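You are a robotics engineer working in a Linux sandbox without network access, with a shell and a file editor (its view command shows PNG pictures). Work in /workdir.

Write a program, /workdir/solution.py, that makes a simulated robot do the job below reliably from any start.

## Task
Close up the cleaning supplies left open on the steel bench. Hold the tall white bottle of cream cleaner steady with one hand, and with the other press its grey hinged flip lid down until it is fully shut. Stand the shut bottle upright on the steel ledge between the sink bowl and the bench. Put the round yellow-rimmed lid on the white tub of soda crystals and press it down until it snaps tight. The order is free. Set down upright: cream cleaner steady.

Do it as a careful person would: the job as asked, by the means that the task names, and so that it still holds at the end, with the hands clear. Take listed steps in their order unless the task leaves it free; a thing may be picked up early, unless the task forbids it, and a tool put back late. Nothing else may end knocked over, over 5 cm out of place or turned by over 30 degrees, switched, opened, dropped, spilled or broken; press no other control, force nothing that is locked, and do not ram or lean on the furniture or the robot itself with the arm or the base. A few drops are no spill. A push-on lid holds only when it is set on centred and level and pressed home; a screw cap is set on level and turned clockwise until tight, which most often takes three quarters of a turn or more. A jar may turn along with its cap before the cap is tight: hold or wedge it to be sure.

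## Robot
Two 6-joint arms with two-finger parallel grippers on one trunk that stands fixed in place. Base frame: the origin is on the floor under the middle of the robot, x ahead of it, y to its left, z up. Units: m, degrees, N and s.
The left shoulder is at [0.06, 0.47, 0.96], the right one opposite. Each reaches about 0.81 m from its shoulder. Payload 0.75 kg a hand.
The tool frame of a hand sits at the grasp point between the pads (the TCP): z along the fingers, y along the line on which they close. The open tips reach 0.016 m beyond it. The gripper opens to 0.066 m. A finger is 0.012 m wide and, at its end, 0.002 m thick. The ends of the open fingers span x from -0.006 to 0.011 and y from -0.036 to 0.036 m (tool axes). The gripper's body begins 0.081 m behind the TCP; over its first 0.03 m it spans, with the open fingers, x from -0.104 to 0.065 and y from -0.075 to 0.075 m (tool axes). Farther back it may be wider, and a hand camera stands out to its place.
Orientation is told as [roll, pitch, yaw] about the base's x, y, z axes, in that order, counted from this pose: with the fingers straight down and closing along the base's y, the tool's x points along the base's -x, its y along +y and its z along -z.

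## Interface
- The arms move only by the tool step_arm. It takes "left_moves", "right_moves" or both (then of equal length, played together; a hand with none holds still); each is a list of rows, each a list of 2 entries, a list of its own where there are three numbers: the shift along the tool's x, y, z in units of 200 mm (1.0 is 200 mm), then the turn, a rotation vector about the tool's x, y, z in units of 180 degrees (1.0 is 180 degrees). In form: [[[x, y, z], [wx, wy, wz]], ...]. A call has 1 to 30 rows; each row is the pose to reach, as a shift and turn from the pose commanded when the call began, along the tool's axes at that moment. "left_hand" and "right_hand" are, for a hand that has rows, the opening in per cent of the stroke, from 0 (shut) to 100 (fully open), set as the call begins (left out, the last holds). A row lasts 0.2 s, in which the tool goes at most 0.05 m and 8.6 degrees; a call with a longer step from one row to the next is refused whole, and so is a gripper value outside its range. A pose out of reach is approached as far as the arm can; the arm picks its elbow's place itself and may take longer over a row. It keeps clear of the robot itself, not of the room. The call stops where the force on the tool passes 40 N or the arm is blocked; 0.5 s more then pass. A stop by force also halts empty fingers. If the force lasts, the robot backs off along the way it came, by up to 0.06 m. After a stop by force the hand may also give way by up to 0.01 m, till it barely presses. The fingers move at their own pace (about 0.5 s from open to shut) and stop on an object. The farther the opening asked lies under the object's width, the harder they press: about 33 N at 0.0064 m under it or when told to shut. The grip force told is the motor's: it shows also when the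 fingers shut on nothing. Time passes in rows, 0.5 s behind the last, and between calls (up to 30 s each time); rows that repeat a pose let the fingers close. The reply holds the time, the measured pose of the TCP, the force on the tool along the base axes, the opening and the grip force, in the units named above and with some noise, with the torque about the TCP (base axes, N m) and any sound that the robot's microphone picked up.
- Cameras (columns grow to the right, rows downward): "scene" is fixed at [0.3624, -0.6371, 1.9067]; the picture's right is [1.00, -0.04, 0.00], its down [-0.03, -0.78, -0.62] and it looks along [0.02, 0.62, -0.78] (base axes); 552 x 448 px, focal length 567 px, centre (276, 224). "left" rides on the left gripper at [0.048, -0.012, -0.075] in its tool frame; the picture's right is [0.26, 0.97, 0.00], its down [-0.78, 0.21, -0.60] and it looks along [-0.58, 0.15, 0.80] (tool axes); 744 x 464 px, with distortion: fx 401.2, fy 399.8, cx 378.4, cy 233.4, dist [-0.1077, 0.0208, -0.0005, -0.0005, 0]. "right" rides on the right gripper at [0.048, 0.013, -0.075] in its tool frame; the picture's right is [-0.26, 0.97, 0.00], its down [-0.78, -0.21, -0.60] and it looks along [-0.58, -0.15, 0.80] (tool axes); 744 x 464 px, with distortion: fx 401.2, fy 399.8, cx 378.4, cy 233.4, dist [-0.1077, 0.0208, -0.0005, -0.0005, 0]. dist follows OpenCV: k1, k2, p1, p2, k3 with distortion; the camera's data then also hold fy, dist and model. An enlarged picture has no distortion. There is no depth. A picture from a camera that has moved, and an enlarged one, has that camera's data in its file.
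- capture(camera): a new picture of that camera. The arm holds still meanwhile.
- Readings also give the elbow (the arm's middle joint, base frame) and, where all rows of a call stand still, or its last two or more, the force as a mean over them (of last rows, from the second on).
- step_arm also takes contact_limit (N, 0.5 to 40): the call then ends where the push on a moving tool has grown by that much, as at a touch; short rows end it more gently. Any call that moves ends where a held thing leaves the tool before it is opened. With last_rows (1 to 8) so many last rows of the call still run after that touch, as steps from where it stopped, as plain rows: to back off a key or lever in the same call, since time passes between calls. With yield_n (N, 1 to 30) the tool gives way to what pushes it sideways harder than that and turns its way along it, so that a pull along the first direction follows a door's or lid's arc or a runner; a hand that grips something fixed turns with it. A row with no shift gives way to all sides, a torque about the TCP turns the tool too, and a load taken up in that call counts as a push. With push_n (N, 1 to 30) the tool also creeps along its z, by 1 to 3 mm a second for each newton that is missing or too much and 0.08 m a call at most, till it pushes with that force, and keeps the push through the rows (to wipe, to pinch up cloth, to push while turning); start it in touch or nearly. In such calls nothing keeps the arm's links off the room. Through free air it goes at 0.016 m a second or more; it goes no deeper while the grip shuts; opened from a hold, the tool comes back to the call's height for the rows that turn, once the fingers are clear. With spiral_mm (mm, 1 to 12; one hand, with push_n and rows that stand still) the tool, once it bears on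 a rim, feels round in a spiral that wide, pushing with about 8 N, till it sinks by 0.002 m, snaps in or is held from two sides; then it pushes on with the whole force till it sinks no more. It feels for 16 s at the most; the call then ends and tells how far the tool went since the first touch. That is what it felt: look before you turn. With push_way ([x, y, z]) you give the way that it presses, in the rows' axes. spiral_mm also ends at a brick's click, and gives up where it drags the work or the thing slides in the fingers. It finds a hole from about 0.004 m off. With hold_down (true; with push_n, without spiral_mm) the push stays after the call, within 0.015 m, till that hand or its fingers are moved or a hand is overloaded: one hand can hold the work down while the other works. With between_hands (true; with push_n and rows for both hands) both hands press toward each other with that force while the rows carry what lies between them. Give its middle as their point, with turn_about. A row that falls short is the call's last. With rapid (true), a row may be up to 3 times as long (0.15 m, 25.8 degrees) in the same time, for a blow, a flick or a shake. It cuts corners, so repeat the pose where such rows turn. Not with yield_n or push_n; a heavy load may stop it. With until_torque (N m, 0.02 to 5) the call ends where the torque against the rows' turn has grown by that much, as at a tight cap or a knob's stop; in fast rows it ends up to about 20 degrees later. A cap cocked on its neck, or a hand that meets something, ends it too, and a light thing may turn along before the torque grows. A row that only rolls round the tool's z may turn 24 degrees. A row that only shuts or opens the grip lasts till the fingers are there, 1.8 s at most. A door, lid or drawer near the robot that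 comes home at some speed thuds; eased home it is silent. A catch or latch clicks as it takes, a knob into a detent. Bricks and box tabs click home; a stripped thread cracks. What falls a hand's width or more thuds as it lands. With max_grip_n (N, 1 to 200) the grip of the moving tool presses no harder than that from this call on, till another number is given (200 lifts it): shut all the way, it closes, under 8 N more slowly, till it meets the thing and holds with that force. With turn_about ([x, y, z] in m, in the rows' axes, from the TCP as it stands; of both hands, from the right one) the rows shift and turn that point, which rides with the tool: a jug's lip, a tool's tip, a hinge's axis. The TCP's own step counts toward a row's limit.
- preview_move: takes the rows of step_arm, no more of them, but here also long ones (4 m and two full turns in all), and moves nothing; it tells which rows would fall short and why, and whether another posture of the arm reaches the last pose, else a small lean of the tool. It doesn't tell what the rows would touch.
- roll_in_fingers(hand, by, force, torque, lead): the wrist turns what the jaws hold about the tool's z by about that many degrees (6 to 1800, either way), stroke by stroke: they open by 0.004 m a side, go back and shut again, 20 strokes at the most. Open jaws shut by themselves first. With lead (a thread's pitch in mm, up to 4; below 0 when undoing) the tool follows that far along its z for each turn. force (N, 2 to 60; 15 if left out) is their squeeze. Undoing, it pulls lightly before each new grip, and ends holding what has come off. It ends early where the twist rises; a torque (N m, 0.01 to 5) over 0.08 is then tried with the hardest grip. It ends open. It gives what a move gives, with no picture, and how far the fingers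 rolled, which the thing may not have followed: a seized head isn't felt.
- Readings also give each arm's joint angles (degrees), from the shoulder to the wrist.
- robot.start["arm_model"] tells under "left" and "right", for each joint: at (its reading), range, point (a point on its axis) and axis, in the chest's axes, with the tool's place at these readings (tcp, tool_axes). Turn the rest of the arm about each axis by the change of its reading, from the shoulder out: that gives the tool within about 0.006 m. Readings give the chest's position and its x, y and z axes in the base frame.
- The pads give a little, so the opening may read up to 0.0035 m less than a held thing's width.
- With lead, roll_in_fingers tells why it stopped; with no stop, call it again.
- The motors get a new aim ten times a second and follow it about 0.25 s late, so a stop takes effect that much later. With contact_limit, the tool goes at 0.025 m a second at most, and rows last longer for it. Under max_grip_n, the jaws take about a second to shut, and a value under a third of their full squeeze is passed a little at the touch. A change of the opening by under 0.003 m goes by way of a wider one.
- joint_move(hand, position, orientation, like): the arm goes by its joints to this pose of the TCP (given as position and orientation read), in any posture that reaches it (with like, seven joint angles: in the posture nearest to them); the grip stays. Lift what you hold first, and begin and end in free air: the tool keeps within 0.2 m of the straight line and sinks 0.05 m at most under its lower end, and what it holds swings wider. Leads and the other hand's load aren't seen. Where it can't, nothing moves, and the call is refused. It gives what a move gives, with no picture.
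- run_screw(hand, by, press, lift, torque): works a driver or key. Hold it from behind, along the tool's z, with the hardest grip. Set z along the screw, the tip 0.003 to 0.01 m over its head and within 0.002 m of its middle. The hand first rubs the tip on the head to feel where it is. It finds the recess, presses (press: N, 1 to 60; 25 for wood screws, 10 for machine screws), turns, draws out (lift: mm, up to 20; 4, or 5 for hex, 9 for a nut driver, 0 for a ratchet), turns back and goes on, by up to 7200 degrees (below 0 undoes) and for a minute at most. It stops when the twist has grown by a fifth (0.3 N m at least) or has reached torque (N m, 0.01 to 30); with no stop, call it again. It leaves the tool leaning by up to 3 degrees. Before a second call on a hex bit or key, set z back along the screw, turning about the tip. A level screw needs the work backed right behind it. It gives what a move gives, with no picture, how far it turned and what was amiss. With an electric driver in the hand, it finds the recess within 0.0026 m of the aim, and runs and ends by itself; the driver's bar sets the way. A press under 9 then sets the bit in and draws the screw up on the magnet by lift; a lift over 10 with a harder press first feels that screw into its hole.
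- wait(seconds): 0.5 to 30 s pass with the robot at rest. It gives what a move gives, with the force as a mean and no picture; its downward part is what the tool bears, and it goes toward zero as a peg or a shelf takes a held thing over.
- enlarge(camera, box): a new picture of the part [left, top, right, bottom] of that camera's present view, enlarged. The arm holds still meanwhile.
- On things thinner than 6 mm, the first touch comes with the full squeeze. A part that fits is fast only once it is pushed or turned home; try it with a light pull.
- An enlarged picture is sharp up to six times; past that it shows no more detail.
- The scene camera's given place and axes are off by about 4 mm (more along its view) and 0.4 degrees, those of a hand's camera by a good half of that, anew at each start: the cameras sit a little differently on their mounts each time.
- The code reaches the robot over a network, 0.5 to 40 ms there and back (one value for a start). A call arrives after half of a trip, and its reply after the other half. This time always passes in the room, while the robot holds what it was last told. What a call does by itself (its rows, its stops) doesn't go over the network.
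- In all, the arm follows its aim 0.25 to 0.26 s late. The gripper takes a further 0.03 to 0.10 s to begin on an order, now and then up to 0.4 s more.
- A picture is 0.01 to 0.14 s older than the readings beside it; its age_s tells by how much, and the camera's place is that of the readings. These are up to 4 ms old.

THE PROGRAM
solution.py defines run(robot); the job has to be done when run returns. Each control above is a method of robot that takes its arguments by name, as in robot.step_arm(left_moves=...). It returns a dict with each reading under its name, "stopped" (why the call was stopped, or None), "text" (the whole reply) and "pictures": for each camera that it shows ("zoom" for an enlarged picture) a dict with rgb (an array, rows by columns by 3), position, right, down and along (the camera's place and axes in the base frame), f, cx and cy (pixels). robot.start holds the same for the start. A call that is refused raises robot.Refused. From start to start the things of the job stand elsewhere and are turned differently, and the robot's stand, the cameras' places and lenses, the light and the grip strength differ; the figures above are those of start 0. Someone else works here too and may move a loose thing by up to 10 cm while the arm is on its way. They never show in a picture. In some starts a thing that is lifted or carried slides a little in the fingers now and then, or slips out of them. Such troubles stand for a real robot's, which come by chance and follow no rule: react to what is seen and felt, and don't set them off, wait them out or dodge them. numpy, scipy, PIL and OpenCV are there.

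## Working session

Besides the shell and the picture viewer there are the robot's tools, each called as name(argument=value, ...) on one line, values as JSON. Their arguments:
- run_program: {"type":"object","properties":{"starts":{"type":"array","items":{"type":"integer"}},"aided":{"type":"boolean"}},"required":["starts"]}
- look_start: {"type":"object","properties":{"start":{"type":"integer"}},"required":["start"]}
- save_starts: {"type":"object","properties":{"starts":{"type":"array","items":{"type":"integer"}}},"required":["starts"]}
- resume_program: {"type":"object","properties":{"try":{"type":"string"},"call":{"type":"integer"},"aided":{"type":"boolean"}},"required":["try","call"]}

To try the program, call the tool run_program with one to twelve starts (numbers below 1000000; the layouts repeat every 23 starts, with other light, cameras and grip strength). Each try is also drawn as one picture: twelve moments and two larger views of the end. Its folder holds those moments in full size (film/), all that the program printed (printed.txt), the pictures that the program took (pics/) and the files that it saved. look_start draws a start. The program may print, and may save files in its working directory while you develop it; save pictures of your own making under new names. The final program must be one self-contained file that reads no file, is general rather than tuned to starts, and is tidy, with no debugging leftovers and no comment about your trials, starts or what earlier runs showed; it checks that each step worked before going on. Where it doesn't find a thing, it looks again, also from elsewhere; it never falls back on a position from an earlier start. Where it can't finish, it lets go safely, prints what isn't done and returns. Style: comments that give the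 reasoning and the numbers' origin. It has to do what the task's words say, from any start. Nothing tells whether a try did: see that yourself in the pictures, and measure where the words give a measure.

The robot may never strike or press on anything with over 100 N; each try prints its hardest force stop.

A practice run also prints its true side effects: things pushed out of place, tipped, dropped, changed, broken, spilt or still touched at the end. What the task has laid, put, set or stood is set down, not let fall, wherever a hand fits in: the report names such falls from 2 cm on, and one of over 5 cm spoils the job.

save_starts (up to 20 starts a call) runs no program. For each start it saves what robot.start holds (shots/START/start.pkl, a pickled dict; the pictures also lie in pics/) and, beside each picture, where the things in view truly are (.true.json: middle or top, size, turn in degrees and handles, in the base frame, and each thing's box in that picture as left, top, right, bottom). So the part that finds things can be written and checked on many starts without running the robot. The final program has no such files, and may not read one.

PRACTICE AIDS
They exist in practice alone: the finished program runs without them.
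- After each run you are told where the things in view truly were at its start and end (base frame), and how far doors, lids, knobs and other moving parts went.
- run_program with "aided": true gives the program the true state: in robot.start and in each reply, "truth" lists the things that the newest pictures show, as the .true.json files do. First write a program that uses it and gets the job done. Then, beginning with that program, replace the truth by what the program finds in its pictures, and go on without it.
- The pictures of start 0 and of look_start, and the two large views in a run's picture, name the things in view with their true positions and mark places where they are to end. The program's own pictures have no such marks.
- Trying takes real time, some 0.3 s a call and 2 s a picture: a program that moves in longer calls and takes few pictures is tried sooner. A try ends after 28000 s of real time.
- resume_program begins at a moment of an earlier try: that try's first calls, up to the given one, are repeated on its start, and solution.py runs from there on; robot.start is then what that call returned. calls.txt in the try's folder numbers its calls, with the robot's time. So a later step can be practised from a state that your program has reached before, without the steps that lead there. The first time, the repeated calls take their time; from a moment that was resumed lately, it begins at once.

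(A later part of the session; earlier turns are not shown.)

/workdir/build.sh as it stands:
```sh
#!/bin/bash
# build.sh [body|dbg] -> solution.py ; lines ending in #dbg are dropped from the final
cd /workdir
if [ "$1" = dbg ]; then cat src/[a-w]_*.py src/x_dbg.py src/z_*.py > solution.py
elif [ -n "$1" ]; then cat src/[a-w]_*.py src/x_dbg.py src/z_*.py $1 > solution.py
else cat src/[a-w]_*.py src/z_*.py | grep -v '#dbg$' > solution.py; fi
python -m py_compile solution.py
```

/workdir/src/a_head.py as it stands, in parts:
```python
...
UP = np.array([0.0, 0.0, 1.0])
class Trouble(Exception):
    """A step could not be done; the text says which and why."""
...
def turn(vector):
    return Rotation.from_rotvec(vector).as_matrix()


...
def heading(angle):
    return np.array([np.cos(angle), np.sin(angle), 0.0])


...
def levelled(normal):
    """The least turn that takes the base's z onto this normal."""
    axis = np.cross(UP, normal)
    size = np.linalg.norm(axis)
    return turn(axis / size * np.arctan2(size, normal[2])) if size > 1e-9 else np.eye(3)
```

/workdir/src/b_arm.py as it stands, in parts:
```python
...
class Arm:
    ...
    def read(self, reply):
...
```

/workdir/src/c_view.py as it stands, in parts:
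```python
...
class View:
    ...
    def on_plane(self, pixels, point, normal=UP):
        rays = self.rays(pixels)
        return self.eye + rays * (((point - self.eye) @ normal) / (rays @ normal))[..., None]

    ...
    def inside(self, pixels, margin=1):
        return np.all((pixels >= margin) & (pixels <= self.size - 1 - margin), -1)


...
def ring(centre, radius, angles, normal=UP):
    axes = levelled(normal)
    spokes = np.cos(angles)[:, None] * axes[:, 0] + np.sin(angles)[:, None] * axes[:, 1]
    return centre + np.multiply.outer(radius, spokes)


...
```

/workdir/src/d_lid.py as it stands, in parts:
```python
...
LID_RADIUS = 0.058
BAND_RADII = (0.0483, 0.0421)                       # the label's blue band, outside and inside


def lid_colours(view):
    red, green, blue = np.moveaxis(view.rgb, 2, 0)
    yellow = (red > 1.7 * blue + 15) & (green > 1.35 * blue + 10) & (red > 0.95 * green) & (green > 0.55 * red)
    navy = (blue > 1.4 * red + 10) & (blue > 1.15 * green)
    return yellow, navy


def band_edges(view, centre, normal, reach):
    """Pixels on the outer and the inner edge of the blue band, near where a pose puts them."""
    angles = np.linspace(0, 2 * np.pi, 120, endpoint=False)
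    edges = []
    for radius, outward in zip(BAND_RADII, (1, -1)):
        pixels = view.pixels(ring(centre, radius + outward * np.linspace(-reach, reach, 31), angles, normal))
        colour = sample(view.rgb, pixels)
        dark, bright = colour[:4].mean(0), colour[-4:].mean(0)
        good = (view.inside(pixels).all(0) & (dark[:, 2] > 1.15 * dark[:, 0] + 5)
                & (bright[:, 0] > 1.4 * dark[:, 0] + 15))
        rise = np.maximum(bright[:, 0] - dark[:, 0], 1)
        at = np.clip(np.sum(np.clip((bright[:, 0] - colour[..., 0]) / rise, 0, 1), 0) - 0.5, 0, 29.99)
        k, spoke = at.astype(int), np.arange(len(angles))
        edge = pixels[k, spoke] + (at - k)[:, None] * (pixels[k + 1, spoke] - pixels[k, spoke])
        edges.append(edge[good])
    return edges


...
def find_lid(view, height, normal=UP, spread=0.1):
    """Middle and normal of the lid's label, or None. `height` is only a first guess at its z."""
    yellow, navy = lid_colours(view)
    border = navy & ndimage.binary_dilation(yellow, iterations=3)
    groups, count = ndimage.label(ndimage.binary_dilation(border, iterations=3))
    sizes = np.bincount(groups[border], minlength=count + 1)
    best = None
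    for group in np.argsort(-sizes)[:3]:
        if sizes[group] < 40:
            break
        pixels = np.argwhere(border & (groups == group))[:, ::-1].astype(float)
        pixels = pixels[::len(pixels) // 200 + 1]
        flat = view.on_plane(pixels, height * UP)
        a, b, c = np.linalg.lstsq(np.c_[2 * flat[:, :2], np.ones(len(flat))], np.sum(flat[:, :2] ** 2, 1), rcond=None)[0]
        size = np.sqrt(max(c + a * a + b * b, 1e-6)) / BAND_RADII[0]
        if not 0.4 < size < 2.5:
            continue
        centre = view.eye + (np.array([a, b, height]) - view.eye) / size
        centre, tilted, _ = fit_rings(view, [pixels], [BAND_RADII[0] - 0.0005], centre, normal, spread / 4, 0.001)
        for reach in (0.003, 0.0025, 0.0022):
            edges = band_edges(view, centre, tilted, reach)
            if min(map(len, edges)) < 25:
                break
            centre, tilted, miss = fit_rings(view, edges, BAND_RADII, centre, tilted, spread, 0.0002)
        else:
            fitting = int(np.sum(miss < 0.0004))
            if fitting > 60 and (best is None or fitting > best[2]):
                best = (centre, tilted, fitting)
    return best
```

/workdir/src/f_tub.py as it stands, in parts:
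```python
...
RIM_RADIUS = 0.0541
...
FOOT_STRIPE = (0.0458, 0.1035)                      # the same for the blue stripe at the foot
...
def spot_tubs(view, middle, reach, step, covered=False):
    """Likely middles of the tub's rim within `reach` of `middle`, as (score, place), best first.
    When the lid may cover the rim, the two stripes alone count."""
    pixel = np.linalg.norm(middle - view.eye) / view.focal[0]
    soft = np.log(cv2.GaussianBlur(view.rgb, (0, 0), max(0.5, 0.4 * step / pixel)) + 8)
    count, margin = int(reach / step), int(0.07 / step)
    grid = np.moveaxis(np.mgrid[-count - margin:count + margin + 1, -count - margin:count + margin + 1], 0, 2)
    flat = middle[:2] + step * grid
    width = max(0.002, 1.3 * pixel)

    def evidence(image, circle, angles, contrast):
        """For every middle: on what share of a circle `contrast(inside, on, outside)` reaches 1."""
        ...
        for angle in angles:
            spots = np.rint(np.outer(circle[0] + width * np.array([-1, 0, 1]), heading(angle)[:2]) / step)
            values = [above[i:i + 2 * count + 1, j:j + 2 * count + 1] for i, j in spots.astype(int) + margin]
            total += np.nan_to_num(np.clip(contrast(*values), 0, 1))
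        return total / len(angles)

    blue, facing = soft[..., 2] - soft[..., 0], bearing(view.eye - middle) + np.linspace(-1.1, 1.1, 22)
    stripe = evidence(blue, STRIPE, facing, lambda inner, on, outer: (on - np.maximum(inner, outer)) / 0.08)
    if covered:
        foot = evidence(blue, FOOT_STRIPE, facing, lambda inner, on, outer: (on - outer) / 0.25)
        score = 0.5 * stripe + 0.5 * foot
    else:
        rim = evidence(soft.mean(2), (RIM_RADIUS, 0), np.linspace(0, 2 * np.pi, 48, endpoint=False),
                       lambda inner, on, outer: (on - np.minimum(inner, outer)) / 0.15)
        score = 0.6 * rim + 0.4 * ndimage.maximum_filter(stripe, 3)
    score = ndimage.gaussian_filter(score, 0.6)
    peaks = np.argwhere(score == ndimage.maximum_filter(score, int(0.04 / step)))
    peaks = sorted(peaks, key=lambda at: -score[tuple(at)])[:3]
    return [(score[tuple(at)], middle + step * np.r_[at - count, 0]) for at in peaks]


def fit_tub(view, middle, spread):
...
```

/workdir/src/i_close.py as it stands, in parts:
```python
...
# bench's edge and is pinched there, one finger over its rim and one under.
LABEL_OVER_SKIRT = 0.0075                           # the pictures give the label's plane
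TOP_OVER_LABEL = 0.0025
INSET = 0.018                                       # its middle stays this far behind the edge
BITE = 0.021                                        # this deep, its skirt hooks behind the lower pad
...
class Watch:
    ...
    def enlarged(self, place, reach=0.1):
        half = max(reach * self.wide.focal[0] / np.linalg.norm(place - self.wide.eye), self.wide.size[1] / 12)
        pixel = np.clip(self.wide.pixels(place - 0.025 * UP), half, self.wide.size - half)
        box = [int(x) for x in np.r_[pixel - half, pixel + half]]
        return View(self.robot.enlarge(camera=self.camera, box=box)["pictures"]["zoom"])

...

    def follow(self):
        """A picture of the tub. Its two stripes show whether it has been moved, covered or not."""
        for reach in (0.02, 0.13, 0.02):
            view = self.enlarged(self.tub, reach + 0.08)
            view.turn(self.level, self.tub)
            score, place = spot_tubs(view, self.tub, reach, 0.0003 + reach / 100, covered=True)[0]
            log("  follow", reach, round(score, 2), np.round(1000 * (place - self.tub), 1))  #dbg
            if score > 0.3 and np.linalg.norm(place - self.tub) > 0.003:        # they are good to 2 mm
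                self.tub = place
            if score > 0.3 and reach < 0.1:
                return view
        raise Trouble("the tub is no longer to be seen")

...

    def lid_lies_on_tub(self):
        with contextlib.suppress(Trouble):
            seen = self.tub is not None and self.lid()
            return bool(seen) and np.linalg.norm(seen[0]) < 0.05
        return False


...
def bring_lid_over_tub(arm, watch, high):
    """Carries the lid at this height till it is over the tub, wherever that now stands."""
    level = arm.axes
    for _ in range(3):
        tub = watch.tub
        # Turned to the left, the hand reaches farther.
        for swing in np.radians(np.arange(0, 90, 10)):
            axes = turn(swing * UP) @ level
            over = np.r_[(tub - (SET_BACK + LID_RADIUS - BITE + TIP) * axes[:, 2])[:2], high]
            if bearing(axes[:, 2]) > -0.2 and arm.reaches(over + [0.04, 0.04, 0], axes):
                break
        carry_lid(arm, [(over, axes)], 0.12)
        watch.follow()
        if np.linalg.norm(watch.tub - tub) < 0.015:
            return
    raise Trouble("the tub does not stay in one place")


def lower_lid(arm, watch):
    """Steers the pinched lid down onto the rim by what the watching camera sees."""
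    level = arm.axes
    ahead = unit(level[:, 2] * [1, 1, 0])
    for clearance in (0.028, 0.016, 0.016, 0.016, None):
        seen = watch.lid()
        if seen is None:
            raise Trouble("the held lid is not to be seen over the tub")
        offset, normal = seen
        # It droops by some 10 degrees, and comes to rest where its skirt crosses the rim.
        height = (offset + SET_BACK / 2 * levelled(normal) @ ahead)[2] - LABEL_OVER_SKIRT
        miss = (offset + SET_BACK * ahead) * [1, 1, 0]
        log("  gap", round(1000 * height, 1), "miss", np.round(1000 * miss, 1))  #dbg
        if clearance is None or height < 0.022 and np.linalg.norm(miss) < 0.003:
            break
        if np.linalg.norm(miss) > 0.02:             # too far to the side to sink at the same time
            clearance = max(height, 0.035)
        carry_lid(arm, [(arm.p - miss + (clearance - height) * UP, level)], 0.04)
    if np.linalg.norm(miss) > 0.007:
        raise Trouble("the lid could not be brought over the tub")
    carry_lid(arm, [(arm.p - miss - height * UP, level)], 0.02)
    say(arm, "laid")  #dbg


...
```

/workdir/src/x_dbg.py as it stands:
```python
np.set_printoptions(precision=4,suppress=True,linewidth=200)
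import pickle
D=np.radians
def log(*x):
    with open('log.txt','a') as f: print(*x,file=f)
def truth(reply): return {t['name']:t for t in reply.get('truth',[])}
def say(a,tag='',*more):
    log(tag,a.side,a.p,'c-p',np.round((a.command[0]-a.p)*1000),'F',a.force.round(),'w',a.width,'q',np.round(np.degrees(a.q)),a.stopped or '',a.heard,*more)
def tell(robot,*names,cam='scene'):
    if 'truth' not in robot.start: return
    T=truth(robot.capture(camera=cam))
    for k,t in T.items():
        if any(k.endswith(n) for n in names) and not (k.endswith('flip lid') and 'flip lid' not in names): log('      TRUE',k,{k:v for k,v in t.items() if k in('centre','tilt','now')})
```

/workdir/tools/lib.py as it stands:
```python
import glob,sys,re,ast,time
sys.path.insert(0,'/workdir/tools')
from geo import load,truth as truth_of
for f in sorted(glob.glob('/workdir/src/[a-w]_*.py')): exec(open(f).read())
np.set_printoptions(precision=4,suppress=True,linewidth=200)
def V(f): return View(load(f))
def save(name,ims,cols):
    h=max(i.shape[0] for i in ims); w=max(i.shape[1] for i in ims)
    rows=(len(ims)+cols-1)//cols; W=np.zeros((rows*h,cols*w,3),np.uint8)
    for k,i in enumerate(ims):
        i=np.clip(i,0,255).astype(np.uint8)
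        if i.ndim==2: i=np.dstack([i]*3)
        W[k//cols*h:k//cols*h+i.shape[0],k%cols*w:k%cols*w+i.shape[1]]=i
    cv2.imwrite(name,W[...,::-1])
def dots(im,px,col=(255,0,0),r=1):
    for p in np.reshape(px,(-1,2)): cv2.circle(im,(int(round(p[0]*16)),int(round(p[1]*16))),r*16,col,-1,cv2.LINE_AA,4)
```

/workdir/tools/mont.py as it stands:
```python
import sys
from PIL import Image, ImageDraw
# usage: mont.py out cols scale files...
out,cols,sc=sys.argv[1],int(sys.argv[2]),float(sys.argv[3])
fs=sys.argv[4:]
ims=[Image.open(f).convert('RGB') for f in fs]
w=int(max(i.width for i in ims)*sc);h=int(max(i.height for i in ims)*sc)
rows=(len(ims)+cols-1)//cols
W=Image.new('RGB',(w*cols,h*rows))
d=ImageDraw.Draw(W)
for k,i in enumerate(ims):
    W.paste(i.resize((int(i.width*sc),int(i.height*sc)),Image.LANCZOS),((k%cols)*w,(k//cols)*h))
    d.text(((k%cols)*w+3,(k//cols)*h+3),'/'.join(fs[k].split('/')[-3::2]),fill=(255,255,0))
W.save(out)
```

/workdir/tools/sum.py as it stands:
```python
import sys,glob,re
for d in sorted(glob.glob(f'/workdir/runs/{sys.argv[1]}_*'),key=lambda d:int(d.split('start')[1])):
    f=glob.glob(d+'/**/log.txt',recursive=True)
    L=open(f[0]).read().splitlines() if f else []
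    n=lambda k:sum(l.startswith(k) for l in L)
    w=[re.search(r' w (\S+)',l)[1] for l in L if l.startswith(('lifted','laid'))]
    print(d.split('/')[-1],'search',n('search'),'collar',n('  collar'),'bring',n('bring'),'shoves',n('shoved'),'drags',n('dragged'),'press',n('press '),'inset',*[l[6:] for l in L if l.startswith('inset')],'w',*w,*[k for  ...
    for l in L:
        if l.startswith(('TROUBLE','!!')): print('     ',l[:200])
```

run_program(starts=[11,14,15,16,17,18,20,21], aided=true)

```text
start 11: the program ran to its end; ended at 167 s after 119 calls; force stops 0; side effects: none; picture: runs/039_start11/film.png
truly, at the start (base frame, m): cream cleaner bottle middle [0.401, 0.042, 1.036], turned -23.0 degrees; cream cleaner flip lid middle [0.398, 0.054, 1.193], turned to 50.0 degrees (shut 0.0, open 165.0); sink ledge top [0.69, 0.195, 0.88], turned -90.0 degrees; soda crystals tub middle [0.46, -0.155, 0.942], turned -79.0 degrees; lid middle [0.47, -0.33, 0.893], turned -90.0 degrees
truly, at the end (base frame, m): cream cleaner bottle middle [0.693, 0.206, 1.028], turned -1.0 degrees; cream cleaner flip lid middle [0.693, 0.205, 1.177], turned to -0.0 degrees (shut 0.0, open 165.0); soda crystals tub middle [0.47, -0.154, 0.942], turned -79.0 degrees
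truly, parts that move: cream cleaner flip lid turns from 0 (shut) to 165 (open) degrees: 50 at the start, -0 to 50 on the way, -0 at the end; dish soap dispenser push pad slides from 0 (shut) to 12 (open) mm: -0 at the start, -0 to -0 on the way, -0 at the end; spray trigger turns from 0 (shut) to 20 (open) degrees: -0 at the start, -0 to -0 on the way, -0 at the end; tap spout turns from -55 (shut) to 55 (open) degrees: 0 at the start, 0 to 0 on the way, 0 at the end; glasswasher start button slides from 0 (shut) to 2 (open) mm: -0 at the start, -0 to -0 on the way, -0 at the end; glasswasher program dial turns from 0 (shut) to 240 (open) degrees: 0 at the start, 0 to 0 on the way, 0 at the end; top drawer slides from 0 (shut) to 420 (open) mm: 0 at the start, 0 to 0 on the way, 0 at the end
All done.

start 14: the program ran to its end; ended at 155 s after 146 calls; force stops 0; side effects: none; picture: runs/039_start14/film.png
truly, at the start (base frame, m): cream cleaner bottle middle [0.348, 0.087, 1.036], turned 91.0 degrees; cream cleaner flip lid middle [0.338, 0.079, 1.193], turned to 50.0 degrees (shut 0.0, open 165.0); sink ledge top [0.64, 0.245, 0.88], turned -90.0 degrees; soda crystals tub middle [0.471, -0.056, 0.942], turned -77.0 degrees; lid middle [0.42, -0.28, 0.893], turned -90.0 degrees; teaspoon middle [0.58, -0.585, 0.895], turned -88.0 degrees; dish brush middle [0.628, -0.48, 0.908], turned 86.0 degrees
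truly, at the end (base frame, m): cream cleaner bottle middle [0.633, 0.262, 1.028], turned 127.0 degrees; cream cleaner flip lid middle [0.633, 0.263, 1.177], turned to -0.0 degrees (shut 0.0, open 165.0); sink ledge top [0.64, 0.245, 0.88], turned -90.0 degrees; soda crystals tub middle [0.471, -0.056, 0.942], turned -77.0 degrees; lid middle [0.442, -0.055, 0.997], turned -84.0 degrees; teaspoon middle [0.58, -0.585, 0.895], turned -88.0 degrees
truly, parts that move: cream cleaner flip lid turns from 0 (shut) to 165 (open) degrees: 50 at the start, -0 to 50 on the way, -0 at the end; dish soap dispenser push pad slides from 0 (shut) to 12 (open) mm: -0 at the start, -0 to -0 on the way, -0 at the end; spray trigger turns from 0 (shut) to 20 (open) degrees: -0 at the start, -0 to -0 on the way, -0 at the end; tap lever turns from 0 (shut) to 38 (open) degrees: 0 at the start, 0 to 0 on the way, 0 at the end; tap spout turns from -55 (shut) to 55 (open) degrees: 0 at the start, 0 to 0 on the way, 0 at the end; glasswasher power button slides from 0 (shut) to 2 (open) mm: -0 at the start, -0 to -0 on the way, -0 at the end
tub: the lid does not lie on the tub
tub: the open tub is not to be seen
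tub: the open tub is not to be seen
tub: the tub's lid is not to be seen on the bench
Not done: the tub is not closed

start 15: the program ran to its end; ended at 189 s after 136 calls; force stops 0; side effects: none; picture: runs/039_start15/film.png
truly, at the start (base frame, m): cream cleaner bottle middle [0.389, 0.092, 1.036], turned -158.0 degrees; cream cleaner flip lid middle [0.4, 0.086, 1.193], turned to 50.0 degrees (shut 0.0, open 165.0); sink ledge top [0.64, 0.295, 0.88], turned -90.0 degrees; soda crystals tub middle [0.352, -0.087, 0.942], turned 79.0 degrees; lid middle [0.42, -0.23, 0.893], turned -90.0 degrees; teaspoon middle [0.58, -0.535, 0.895], turned -88.0 degrees; dish brush middle [0.628, -0.43, 0.908], turned 86.0 degrees
truly, at the end (base frame, m): cream cleaner bottle middle [0.653, 0.29, 1.028], turned -129.0 degrees; cream cleaner flip lid middle [0.653, 0.29, 1.177], turned to -0.0 degrees (shut 0.0, open 165.0); sink ledge top [0.64, 0.295, 0.88], turned -90.0 degrees; soda crystals tub middle [0.357, -0.087, 0.942], turned 79.0 degrees; teaspoon middle [0.58, -0.535, 0.895], turned -88.0 degrees
truly, parts that move: cream cleaner flip lid turns from 0 (shut) to 165 (open) degrees: 50 at the start, -0 to 50 on the way, -0 at the end; dish soap dispenser push pad slides from 0 (shut) to 12 (open) mm: -0 at the start, -0 to -0 on the way, -0 at the end; spray trigger turns from 0 (shut) to 20 (open) degrees: -0 at the start, -0 to -0 on the way, -0 at the end; tap spout turns from -55 (shut) to 55 (open) degrees: 0 at the start, 0 to 0 on the way, 0 at the end; glasswasher program dial turns from 0 (shut) to 240 (open) degrees: 0 at the start, 0 to 0 on the way, 0 at the end; top drawer slides from 0 (shut) to 420 (open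) mm: 0 at the start, 0 to 0 on the way, 0 at the end; glasswasher start button slides from 0 (shut) to 2 (open) mm: -0 at the start, -0 to -0 on the way, -0 at the end
All done.

start 16: the program ran to its end; ended at 153 s after 108 calls; force stops 0; side effects: none; picture: runs/039_start16/film.png
truly, at the start (base frame, m): cream cleaner bottle middle [0.404, 0.059, 1.036], turned 3.0 degrees; cream cleaner flip lid middle [0.396, 0.068, 1.193], turned to 50.0 degrees (shut 0.0, open 165.0); sink ledge top [0.59, 0.295, 0.88], turned -90.0 degrees; soda crystals tub middle [0.39, -0.053, 0.942], turned 162.0 degrees; teaspoon middle [0.53, -0.535, 0.895], turned -88.0 degrees; lid middle [0.37, -0.23, 0.893], turned -90.0 degrees; dish brush middle [0.578, -0.43, 0.908], turned 86.0 degrees; cereal bowl middle [0.585, -0.68, 0.922], turned -90.0 degrees
truly, at the end (base frame, m): cream cleaner bottle middle [0.597, 0.294, 1.028], turned 38.0 degrees; cream cleaner flip lid middle [0.597, 0.294, 1.177], turned to -0.0 degrees (shut 0.0, open 165.0); soda crystals tub middle [0.392, -0.051, 0.942], turned 162.0 degrees; teaspoon middle [0.53, -0.535, 0.895], turned -88.0 degrees; cereal bowl middle [0.585, -0.68, 0.922], turned -90.0 degrees
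truly, parts that move: cream cleaner flip lid turns from 0 (shut) to 165 (open) degrees: 50 at the start, -0 to 50 on the way, -0 at the end; dish soap dispenser push pad slides from 0 (shut) to 12 (open) mm: -0 at the start, -0 to -0 on the way, -0 at the end; spray trigger turns from 0 (shut) to 20 (open) degrees: -0 at the start, -0 to -0 on the way, -0 at the end; tap lever turns from 0 (shut) to 38 (open) degrees: 0 at the start, 0 to 0 on the way, 0 at the end; tap spout turns from -55 (shut) to 55 (open) degrees: 0 at the start, 0 to 0 on the way, 0 at the end
All done.

start 17: the program ran to its end; ended at 150 s after 107 calls; force stops 0; side effects: none; picture: runs/039_start17/film.png
truly, at the start (base frame, m): cream cleaner bottle middle [0.432, -0.069, 1.036], turned 80.0 degrees; cream cleaner flip lid middle [0.421, -0.075, 1.193], turned to 50.0 degrees (shut 0.0, open 165.0); sink ledge top [0.69, 0.195, 0.88], turned -90.0 degrees; soda crystals tub middle [0.471, -0.201, 0.942], turned 88.0 degrees; lid middle [0.47, -0.33, 0.893], turned -90.0 degrees
truly, at the end (base frame, m): cream cleaner bottle middle [0.676, 0.182, 1.028], turned 110.0 degrees; cream cleaner flip lid middle [0.676, 0.183, 1.177], turned to -0.0 degrees (shut 0.0, open 165.0); soda crystals tub middle [0.496, -0.191, 0.942], turned 91.0 degrees; folding stool middle [0.099, 0.612, 0.518], turned -90.0 degrees
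truly, parts that move: cream cleaner flip lid turns from 0 (shut) to 165 (open) degrees: 50 at the start, -0 to 50 on the way, -0 at the end; dish soap dispenser push pad slides from 0 (shut) to 12 (open) mm: -0 at the start, -0 to -0 on the way, -0 at the end; spray trigger turns from 0 (shut) to 20 (open) degrees: -0 at the start, -0 to -0 on the way, -0 at the end; tap lever turns from 0 (shut) to 38 (open) degrees: 0 at the start, 0 to 0 on the way, 0 at the end; tap spout turns from -55 (shut) to 55 (open) degrees: 0 at the start, 0 to 0 on the way, 0 at the end; glasswasher start button slides from 0 (shut) to 2 (open) mm: -0 at the start, -0 to -0 on the way, -0 at the end; glasswasher program dial turns from 0 (shut) to 240 (open) degrees: 0 at the start, 0 to 0 on the way, 0 at the end
All done.

start 18: the program ran to its end; ended at 170 s after 124 calls; force stops 0; side effects: none; picture: runs/039_start18/film.png
truly, at the start (base frame, m): cream cleaner bottle middle [0.49, 0.076, 1.036], turned -2.0 degrees; cream cleaner flip lid middle [0.483, 0.086, 1.193], turned to 50.0 degrees (shut 0.0, open 165.0); sink ledge top [0.59, 0.245, 0.88], turned -90.0 degrees; soda crystals tub middle [0.362, -0.144, 0.942], turned 5.0 degrees; lid middle [0.37, -0.28, 0.893], turned -90.0 degrees; teaspoon middle [0.53, -0.585, 0.895], turned -88.0 degrees; dish brush middle [0.578, -0.48, 0.908], turned 86.0 degrees
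truly, at the end (base frame, m): cream cleaner bottle middle [0.59, 0.239, 1.028], turned 9.0 degrees; cream cleaner flip lid middle [0.591, 0.238, 1.177], turned to -0.0 degrees (shut 0.0, open 165.0); soda crystals tub middle [0.366, -0.143, 0.942], turned 5.0 degrees; teaspoon middle [0.53, -0.585, 0.895], turned -88.0 degrees; cereal bowl middle [0.585, -0.73, 0.922], turned -90.0 degrees
truly, parts that move: cream cleaner flip lid turns from 0 (shut) to 165 (open) degrees: 50 at the start, -0 to 50 on the way, -0 at the end; dish soap dispenser push pad slides from 0 (shut) to 12 (open) mm: -0 at the start, -0 to -0 on the way, -0 at the end; tap spout turns from -55 (shut) to 55 (open) degrees: 0 at the start, 0 to 0 on the way, 0 at the end; spray trigger turns from 0 (shut) to 20 (open) degrees: -0 at the start, -0 to -0 on the way, -0 at the end; glasswasher program dial turns from 0 (shut) to 240 (open) degrees: 0 at the start, 0 to 0 on the way, 0 at the end
All done.

start 20: the program ran to its end; ended at 157 s after 109 calls; force stops 0; side effects: none; picture: runs/039_start20/film.png
truly, at the start (base frame, m): cream cleaner bottle middle [0.375, -0.027, 1.036], turned -87.0 degrees; cream cleaner flip lid middle [0.384, -0.019, 1.193], turned to 50.0 degrees (shut 0.0, open 165.0); sink ledge top [0.64, 0.295, 0.88], turned -90.0 degrees; soda crystals tub middle [0.48, -0.08, 0.942], turned -87.0 degrees; lid middle [0.42, -0.23, 0.893], turned -90.0 degrees; teaspoon middle [0.58, -0.535, 0.895], turned -88.0 degrees; dish brush middle [0.628, -0.43, 0.908], turned 86.0 degrees
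truly, at the end (base frame, m): cream cleaner bottle middle [0.635, 0.28, 1.028], turned -43.0 degrees; cream cleaner flip lid middle [0.635, 0.28, 1.177], turned to -0.0 degrees (shut 0.0, open 165.0); soda crystals tub middle [0.483, -0.078, 0.942], turned -87.0 degrees; teaspoon middle [0.58, -0.535, 0.895], turned -88.0 degrees
truly, parts that move: cream cleaner flip lid turns from 0 (shut) to 165 (open) degrees: 50 at the start, -0 to 50 on the way, -0 at the end; dish soap dispenser push pad slides from 0 (shut) to 12 (open) mm: -0 at the start, -0 to -0 on the way, -0 at the end; spray trigger turns from 0 (shut) to 20 (open) degrees: -0 at the start, -0 to -0 on the way, -0 at the end; tap lever turns from 0 (shut) to 38 (open) degrees: 0 at the start, 0 to 0 on the way, 0 at the end; tap spout turns from -55 (shut) to 55 (open) degrees: 0 at the start, 0 to 0 on the way, 0 at the end; top drawer slides from 0 (shut) to 420 (open) mm: 0 at the start, 0 to 0 on the way, 0 at the end; glasswasher start button slides from 0 (shut) to 2 (open) mm: -0 at the start, -0 to -0 on the way, -0 at the end; glasswasher program dial turns from 0 (shut) to 240 (open) degrees: 0 at the start, 0 to 0 on the way, 0 at the end
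All done.

start 21: the program ran to its end; ended at 155 s after 110 calls; force stops 0; side effects: none; picture: runs/039_start21/film.png
truly, at the start (base frame, m): cream cleaner bottle middle [0.35, -0.001, 1.036], turned -113.0 degrees; cream cleaner flip lid middle [0.362, 0.002, 1.193], turned to 50.0 degrees (shut 0.0, open 165.0); sink ledge top [0.64, 0.195, 0.88], turned -90.0 degrees; soda crystals tub middle [0.422, -0.179, 0.942], turned 169.0 degrees; lid middle [0.42, -0.33, 0.893], turned -90.0 degrees; dish brush middle [0.628, -0.53, 0.908], turned 86.0 degrees; teaspoon middle [0.58, -0.635, 0.895], turned -88.0 degrees
truly, at the end (base frame, m): cream cleaner bottle middle [0.654, 0.19, 1.028], turned -80.0 degrees; cream cleaner flip lid middle [0.653, 0.189, 1.177], turned to -0.0 degrees (shut 0.0, open 165.0); sink ledge top [0.64, 0.195, 0.88], turned -90.0 degrees; soda crystals tub middle [0.425, -0.178, 0.942], turned 168.0 degrees; teaspoon middle [0.58, -0.635, 0.895], turned -88.0 degrees
truly, parts that move: cream cleaner flip lid turns from 0 (shut) to 165 (open) degrees: 50 at the start, -0 to 50 on the way, -0 at the end; dish soap dispenser push pad slides from 0 (shut) to 12 (open) mm: -0 at the start, -0 to -0 on the way, -0 at the end; spray trigger turns from 0 (shut) to 20 (open) degrees: -0 at the start, -0 to -0 on the way, -0 at the end; tap spout turns from -55 (shut) to 55 (open) degrees: 0 at the start, 0 to 0 on the way, 0 at the end
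All done.
```

```bash
cd /workdir; python tools/sum.py 039; for s in 11 14 15 16 17 18 20 21; do grep -A100 "^laid" runs/039_start$s/log.txt | grep "watch: lid" | sed 's/.*lid//; s/array//g; s/  */ /g' | tr '\n' ' '; echo; done
```

```text
039_start11 search 1 collar 8 bring 0 shoves 3 drags 0 press 2 inset 133 16 w 0.0054 0.0053 click snap
039_start14 search 1 collar 8 bring 0 shoves 1 drags 0 press 0 inset 137 14 w 0.0045 0.0037 click
      TROUBLE tub: the lid does not lie on the tub
      TROUBLE tub: the open tub is not to be seen
      TROUBLE tub: the open tub is not to be seen
      TROUBLE tub: the tub's lid is not to be seen on the bench
039_start15 search 1 collar 13 bring 1 shoves 3 drags 0 press 1 inset 136 16 w 0.0053 0.0054 click snap
039_start16 search 1 collar 9 bring 0 shoves 2 drags 0 press 1 inset 132 14 w 0.0052 0.0052 click snap
039_start17 search 1 collar 8 bring 0 shoves 2 drags 0 press 2 inset 134 16 w 0.006 0.006 click snap
039_start18 search 1 collar 13 bring 1 shoves 2 drags 0 press 1 inset 133 17 w 0.0056 0.0057 click snap
039_start20 search 1 collar 9 bring 0 shoves 2 drags 0 press 2 inset 141 13 w 0.0054 0.0054 click snap
039_start21 search 1 collar 10 bring 0 shoves 2 drags 0 press 1 inset 130 15 w 0.0059 0.0054 click snap
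 (([-29.5, 3.6, 5.8]), ([-7.7, 0.8]), 240)  (([-4.4, 0.9, 6.3]), ([-5. , 2.1]), 222)  (([ 0.1, -0.7, 3.3]), ([ 0.3, -0.1]), 240)  (([2. , 1.3, 2.5]), ([ 0.3, -0.2]), 240) 
 None  None  (([-60.1, 74.7, -2. ]), ([-7.2, 1.9]), 240)  (([-59.9, 74.7, -1.9]), ([-7.2, 2. ]), 240) 
 (([-30.6, 5.2, 5. ]), ([-8. , 1.3]), 240)  (([-3.7, -0.2, 6. ]), ([-5.1, 1.9]), 240)  (([ 1.7, -1.9, 2.5]), ([ 0.2, -0.1]), 240)  (([ 1.6, -1.6, 1.5]), ([ 0.2, -0.1]), 240) 
 (([-27.9, 5.5, 5.4]), ([-7.6, 1.4]), 227)  (([ 1. , -0.1, 3.5]), ([ 0.3, -0.1]), 240)  (([2. , 1.2, 2.4]), ([ 0.3, -0.1]), 240) 
 (([-42.2, -17.4, 2.7]), ([-8.1, 0.6]), 240)  (([ 1.2, -1.2, 3.6]), ([-2.9, -3.1]), 240)  (([ 4.5, 1.7, -0.2]), ([ 0.1, -0. ]), 240) 
 (([-29.4, 4.4, 4. ]), ([-8.1, 1.2]), 240)  (([ 0.5, -1.4, 2.4]), ([ 0.1, -0. ]), 240)  (([ 0.8, -1.1, 1. ]), ([0.1, 0. ]), 240) 
 (([-29.2, 5. , 3.9]), ([-8.1, 1.6]), 240)  (([ 2.1, -0.7, 2.2]), ([0.1, 0. ]), 240)  (([-0. , -1.6, 0.9]), ([0.1, 0. ]), 240) 
 (([-30.3, 4.7, 4.8]), ([-7.8, 1.2]), 240)  (([ 0.3, -1.3, 2.7]), ([ 0.1, -0.1]), 240)  (([ 0.8, -1.4, 1.3]), ([ 0.1, -0.1]), 240) 
```

```bash
cd /workdir && for s in 14 17; do grep -E "follow|watch|^tub|^laid|TROUBLE" runs/039_start$s/log.txt | head -22| cut -c1-130; done; python tools/mont.py view/a.png 4 0.7 $(ls runs/039_start14/pics/*zoom.png | sed -n '2p;5,7p') $(ls runs/039_start17/pics/*zoom.png | sed -n '2p;6,8p')
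```

```text
tub 0.86 (array([ 0.4675, -0.0398,  1.0014]), array([ 0.0037, -0.0083,  1.    ]))
  follow 0.02 0.77 [ 0.5 -0.5  0. ]
  follow 0.02 0.77 [ 0.5 -0.5  0. ]
  watch: lid (array([-40.8,  24.3,  52. ]), array([ 7.1, -0.4]), 163)
  follow 0.02 0.77 [ 0.5 -0.5  0. ]
  watch: lid (array([-26.5,   2.3,  50.1]), array([ 7.3, -0.1]), 221)
  follow 0.02 0.75 [ 0.5 -0.5  0. ]
  watch: lid (array([-27.1,   2.1,  22.9]), array([7.5, 0.1]), 221)
laid right [ 0.3996 -0.0583  0.9971] c-p [-0. -0.  2.] F [ 1. -0.  6.] w 0.0037 q [ 72.  31.  94. -94.  77.  34.]  heard: click
  follow 0.02 0.66 [ 0. -1.  0.]
  watch: lid None
TROUBLE tub: the lid does not lie on the tub
  follow 0.02 0.66 [ 0. -1.  0.]
  watch: lid None
tub 0.49 (array([ 0.4367, -0.0255,  0.991 ]), array([-0.1448,  0.0329,  0.9889]))
tub 0.39 None
tub 0.39 None
tub 0.72 None
tub 0.41 None
tub 0.44 None
TROUBLE tub: the open tub is not to be seen
  follow 0.02 0.25 [ -3.5 -16.    0. ]
tub 0.89 (array([ 0.4766, -0.2078,  1.0021]), array([-0.0084,  0.0029,  1.    ]))
  follow 0.02 0.4 [ 0.5 -2.   0. ]
  follow 0.02 0.4 [ 0.5 -2.   0. ]
  watch: lid (array([-12.7, -33.3,  46.5]), array([11.1, -4.3]), 226)
  follow 0.02 0.56 [-0.5  0.   0. ]
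  watch: lid (array([-26.2,   2.3,  44.3]), array([11.7, -3.9]), 226)
  follow 0.02 0.49 [-2.  0.  0.]
  watch: lid (array([-27.1,   2.4,  23.8]), array([12. , -4.3]), 226)
laid right [ 0.3828 -0.166   1.0178] c-p [ 1. -2. -0.] F [0. 2. 8.] w 0.006 q [  69.   15.  121. -102.   79.   51.]  heard: click
  follow 0.02 0.5 [12.5 20.   0. ]
  watch: lid (array([-42.2, -17.4,   2.7]), array([-8.1,  0.6]), 240)
  follow 0.02 0.41 [ 10. -11.   0.]
  watch: lid (array([ 1.2, -1.2,  3.6]), array([-2.9, -3.1]), 240)
  follow 0.02 0.41 [1.  0.5 0. ]
  watch: lid (array([ 4.5,  1.7, -0.2]), array([ 0.1, -0. ]), 240)
```

View /workdir/view/a.png

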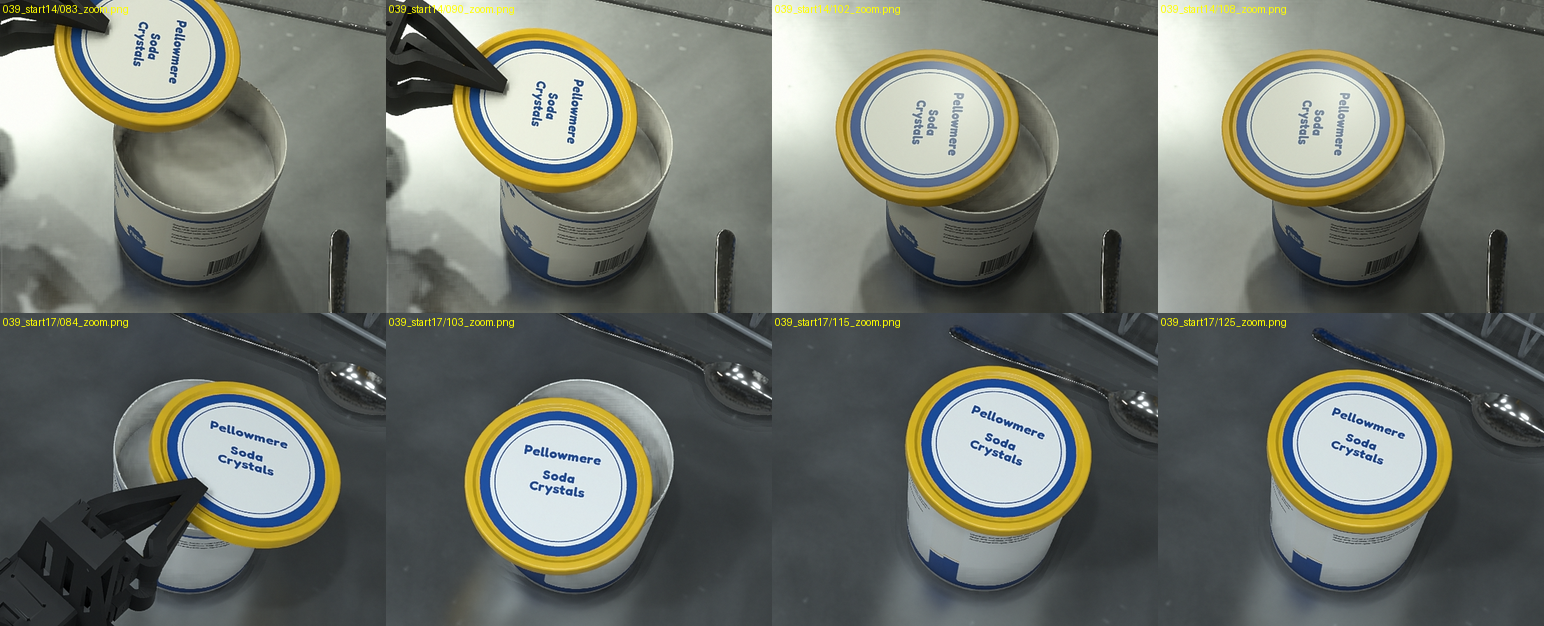

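```bash
cd /workdir
python - <<'EOF'
def sub(f,a,b):
    s=open(f).read(); assert s.count(a)==1,(f,a); open(f,'w').write(s.replace(a,b))
f='src/d_lid.py'
sub(f,'''def lid_colours(view):
    red, green, blue = np.moveaxis(view.rgb, 2, 0)
    yellow = (red > 1.7 * blue + 15) & (green > 1.35 * blue + 10) & (red > 0.95 * green) & (green > 0.55 * red)
    navy = (blue > 1.4 * red + 10) & (blue > 1.15 * green)
    return yellow, navy
''','''def band_outlines(view):
    """Runs of pixels where blue meets yellow. Glare pales both, so weaker colours are tried too."""
    red, green, blue = np.moveaxis(view.rgb, 2, 0)
    for strength in (1.0, 0.5, 0.2):
        yellow = ((red > (1 + 0.7 * strength) * blue + 15) & (green > (1 + 0.35 * strength) * blue + 10)
                  & (red > 0.95 * green) & (green > 0.55 * red))
        navy = (blue > (1 + 0.4 * strength) * red + 10) & (blue > (1 + 0.15 * strength) * green)
        border = navy & ndimage.binary_dilation(yellow, iterations=3)
        groups, count = ndimage.label(ndimage.binary_dilation(border, iterations=3))
        sizes = np.bincount(groups[border], minlength=count + 1)
        for group in np.argsort(-sizes)[:3]:
            if sizes[group] >= 40:
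                yield np.argwhere(border & (groups == group))[::sizes[group] // 200 + 1, ::-1].astype(float)
''')
sub(f,'''        good = (view.inside(pixels).all(0) & (dark[:, 2] > 1.15 * dark[:, 0] + 5)
                & (bright[:, 0] > 1.4 * dark[:, 0] + 15))
''','''        good = view.inside(pixels).all(0) & (dark[:, 2] > dark[:, 0] + 15) & (bright[:, 0] > dark[:, 0] + 25)
''')
s=open(f).read()
a=s.index('    yellow, navy = lid_colours(view)'); b=s.index('        flat = view.on_plane(pixels')
s=s[:a]+'''    best = None
    for pixels in band_outlines(view):
'''+s[b:]
s=s.replace('''                best = (centre, tilted, fitting)
''','''                best = (centre, tilted, fitting)
            if fitting > 200:                       # of 240 points on the two edges
                break
''')
s=s.rstrip('\n')+'''


def hide_lid(view, centre, normal):
    """Blanks the lid out of the picture: its blue band could pass for a stripe of the tub."""
    angles = np.linspace(0, 2 * np.pi, 40)
    outline = np.concatenate([ring(centre + z * normal, LID_RADIUS, angles, normal)
                              for z in (TOP_OVER_LABEL, -LABEL_OVER_SKIRT)])
    cv2.fillConvexPoly(view.rgb, cv2.convexHull(np.int32(view.pixels(outline))), (np.nan,) * 3)


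'''
s=s.replace('''BAND_RADII =''','''LABEL_OVER_SKIRT = 0.0075                           # the pictures give the label's plane
TOP_OVER_LABEL = 0.0025
BAND_RADII =''')
open(f,'w').write(s)
sub('src/i_close.py','''LABEL_OVER_SKIRT = 0.0075                           # the pictures give the label's plane
TOP_OVER_LABEL = 0.0025
''','')
f='src/f_tub.py'
sub(f,'''    When the lid may cover the rim, the two stripes alone count."""''','''    When the lid may cover the rim, the stripes count for more."""''')
s=open(f).read()
a=s.index('    if covered:'); b=s.index('    peaks = np.argwhere')
s=s[:a]+'''    rim = evidence(soft.mean(2), (RIM_RADIUS, 0), np.linspace(0, 2 * np.pi, 48, endpoint=False),
                   lambda inner, on, outer: (on - np.minimum(inner, outer)) / 0.15)
    if covered:
        foot = evidence(blue, FOOT_STRIPE, facing, lambda inner, on, outer: (on - outer) / 0.25)
        score = 0.4 * rim + 0.3 * stripe + 0.3 * foot
    else:
        score = 0.6 * rim + 0.4 * ndimage.maximum_filter(stripe, 3)
    score = ndimage.gaussian_filter(score, 0.6)
'''+s[b:]
open(f,'w').write(s)
EOF
cat > /tmp/t.py <<'EOF'
exec(open('/workdir/tools/lib.py').read())
import warnings; warnings.simplefilter('ignore')
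def log(*a): pass
for d in sorted(glob.glob('/workdir/runs/039_*')+glob.glob('/workdir/runs/038_*')):
    L=open(d+'/log.txt').read()
    m=re.search(r'^tub \S+ \(array\((.*?)\), array\((.*?)\)\)',L,re.M)
    tub=np.array(eval(m[1])); lev=levelled(np.array(eval(m[2]))).T
    out=[]
    for f in sorted(glob.glob(d+'/pics/*zoom.png'))[2:8]:
        v=V(f); v.turn(lev,tub)
        r=find_lid(v,tub[2]+.01,UP,.2)
        if r: hide_lid(v,*r[:2])
        c=spot_tubs(v,tub,.02,.0005,True)
        out.append('%s:%.2f(%d,%d)'%(r and r[2],c[0][0],*(1000*(c[0][1]-tub))[:2].round()))
    print(d[-11:],*out)
EOF
python /tmp/t.py
```

```text
038_start10 227:0.51(0,-1) 227:0.55(0,-1) 227:0.52(0,-1) 240:0.49(0,-1) 240:0.27(8,-1) 240:0.27(14,3)
038_start22 227:0.46(1,-2) 226:0.38(-1,-3) 225:0.38(-2,-3) 240:0.37(-1,-3) 240:0.28(5,-4) 240:0.24(6,-4)
/038_start4 225:0.72(0,1) 225:0.68(0,1) 225:0.62(0,1) 240:0.55(0,1) 240:0.32(7,3) 240:0.29(8,4)
/038_start7 225:0.70(0,-1) 224:0.69(0,-1) 225:0.63(0,-1) 240:0.54(0,-1) 240:0.29(6,0)
/038_start8 226:0.64(0,1) 226:0.72(0,1) 226:0.63(0,1) 240:0.56(0,1) 240:0.29(7,2) 240:0.28(11,-3)
/038_start9 225:0.80(0,1) 225:0.78(0,1) 225:0.71(0,1) 240:0.57(0,1) 240:0.66(8,0) 240:0.30(12,6)
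039_start11 226:0.71(0,1) 226:0.71(1,1) 226:0.67(1,1) 240:0.58(0,1) 240:0.38(5,1) 240:0.29(9,1)
039_start14 163:0.71(1,-1) 221:0.66(1,-1) 221:0.62(0,-1) 239:0.55(0,-1) 239:0.55(0,-1) 240:0.56(0,-1)
039_start15 226:0.70(0,1) 226:0.65(0,1) 225:0.58(0,1) 240:0.51(-1,1) 240:0.28(4,2) 240:0.28(4,2)
039_start16 227:0.69(1,-1) 227:0.67(1,-1) 227:0.61(1,-1) 240:0.54(0,-1) 240:0.26(0,-2) 240:0.26(2,-1)
039_start17 226:0.35(-1,-1) 226:0.39(-1,0) 226:0.36(-1,-1) 240:0.35(-1,-1) 240:0.21(-15,-1) 240:0.21(-14,0)
039_start18 225:0.64(0,1) 225:0.60(0,1) 225:0.53(-1,1) 240:0.47(-1,1) 240:0.27(3,2) 240:0.27(3,2)
039_start20 224:0.80(1,1) 224:0.73(1,1) 224:0.65(0,1) 240:0.56(0,1) 240:0.31(2,1) 240:0.29(3,4)
039_start21 225:0.66(0,1) 225:0.63(0,1) 225:0.55(-1,1) 240:0.47(-1,1) 240:0.28(2,2) 240:0.28(3,3)
```

```bash
cd /workdir && python - <<'EOF'
f='src/i_close.py'
s=open(f).read()
a=s.index('    def follow(self)'); b=s.index('    def lid_lies_on_tub')
s=s[:a]+'''    def sight(self, place, reach):
        """The likeliest place of the tub within reach of this one: its score, the place and the lid."""
        view = self.enlarged(place, reach + 0.08)
        view.turn(self.level, self.tub)
        lid = find_lid(view, place[2] + 0.01, UP, 0.2)
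        tubs = [(0.0, place)]
        if lid is not None:
            hide_lid(view, *lid[:2])
        for score, at in spot_tubs(view, place, reach, 0.0003 + reach / 100, covered=True):
            # A lid that lies on it hides the rim and a stripe, but speaks for the place itself.
            covered = lid is not None and np.linalg.norm(lid[0] - at) < 0.04 and lid[0][2] - at[2] < 0.015
            tubs.append((score + 0.3 * covered * (score > 0.15), at))
        log("  sight", reach, [(round(s, 2), np.round(1000 * (at - self.tub))[:2]) for s, at in tubs[1:]])  #dbg
        return *max(tubs, key=lambda tub: tub[0]), lid

    def lid(self):
        """The lid's label from the middle of the rim, and its normal; None if it isn't at the tub.
        Keeps track of the tub, too."""
        score, place, lid = self.sight(self.tub, 0.02)
        if score < 0.45:                            # half hidden, or moved
            elsewhere = self.sight(self.sight(self.tub, 0.13)[1], 0.02)
            if elsewhere[0] > max(0.35, score + 0.05):
                score, place, lid = elsewhere
        if score < 0.2:
            raise Trouble("the tub is no longer to be seen")
        if np.linalg.norm(place - self.tub) > 0.004:            # half hidden, it is seen to 3 mm
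            self.tub = place
        log("  watch: lid", lid and (np.round(1000 * (lid[0] - self.tub), 1), np.degrees(lid[1][:2]).round(1), lid[2]))  #dbg
        tell(self.robot, "lid", "tub")  #dbg
        return None if lid is None else (lid[0] - self.tub, lid[1])

'''+s[b:]
s=s.replace('''        watch.follow()
''','''        watch.lid()
''')
open(f,'w').write(s)
EOF
./build.sh dbg
cat > /tmp/t.py <<'EOF'
exec(open('/workdir/tools/lib.py').read())
import warnings; warnings.simplefilter('ignore')
def log(*a): pass
rng=np.random.default_rng(0)
# false narrow scores when the guess is 3..5 cm off, and find_lid under synthetic glare
fs=[];gl={g:[] for g in(.3,.5,.65,.75)}
for d in sorted(glob.glob('/workdir/runs/039_*')+glob.glob('/workdir/runs/038_*')):
    L=open(d+'/log.txt').read()
    m=re.search(r'^tub \S+ \(array\((.*?)\), array\((.*?)\)\)',L,re.M)
    tub=np.array(eval(m[1])); lev=levelled(np.array(eval(m[2]))).T
    f=sorted(glob.glob(d+'/pics/*zoom.png'))[2]
    v=V(f); v.turn(lev,tub); r=find_lid(v,tub[2]+.01,UP,.2)
    for g in gl:
        w=V(f); w.turn(lev,tub); w.rgb=w.rgb*(1-g)+g*235+rng.normal(0,2,w.rgb.shape).astype('f'); t=time.time(); q=find_lid(w,tub[2]+.01,UP,.2)
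        gl[g].append(None if q is None else round(1000*np.linalg.norm(q[0]-r[0]),1))
    hide_lid(v,*r[:2])
    fs.append(max(spot_tubs(v,tub+rng.uniform(.032,.05)*heading(rng.uniform(0,7)),.02,.0005,True)[0][0] for k in range(4)))
print(np.round(fs,2))
for g in gl: print(g,[x if x is None else float(x) for x in gl[g]])
# hand pictures: old results kept?
n=ok=0
for f in sorted(glob.glob('/workdir/runs/038_*/pics/*right.png'))[::3]:
    t=time.time(); r=find_lid(V(f),.9); n+=1
    print(r and (r[2],round(float(r[0][2]),3)),'%.1fs'%(time.time()-t),end=' | ')
EOF
python /tmp/t.py
```

```text
[0.19 0.25 0.19 0.12 0.22 0.23 0.16 0.24 0.24 0.25 0.2  0.2  0.18 0.21]
0.3 [0.1, 0.0, 0.0, 0.3, 0.0, 0.5, 0.1, 0.1, 0.7, 0.1, 0.0, 0.1, 0.0, 0.1]
0.5 [0.3, 0.0, 0.0, 0.1, 0.2, 0.1, 0.2, 0.0, 0.1, 0.2, 0.1, 0.2, 0.1, 0.1]
0.65 [0.0, 0.1, None, None, 0.1, 0.1, 0.2, 0.3, 0.6, 0.0, 0.1, 0.1, 0.3, 0.1]
0.75 [None, None, None, None, None, None, None, None, None, None, None, None, None, None]
(125, 0.885) 0.2s | None 0.1s | (240, 0.898) 0.1s | (240, 0.894) 0.1s | (240, 1.002) 0.1s | (201, 0.889) 0.1s | None 0.1s | (232, 0.891) 0.1s | (227, 0.876) 0.1s | (238, 1.002) 0.1s | None 0.1s | (240, 0.893) 0.1s | (240, 0.899) 0.1s | (203, 0.903) 0.1s | (75, 0.873) 0.1s | None 0.0s | (240, 0.902) 0.1s | (240, 0.9) 0.1s | (240, 1.003) 0.1s | None 0.1s | None 0.1s | (240, 0.891) 0.1s | (229, 0.884) 0.1s | (240, 1.0) 0.1s | None 0.2s | (240, 0.902) 0.1s | (240, 0.902) 0.1s | (203, 0.91) 0.1s | 
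```

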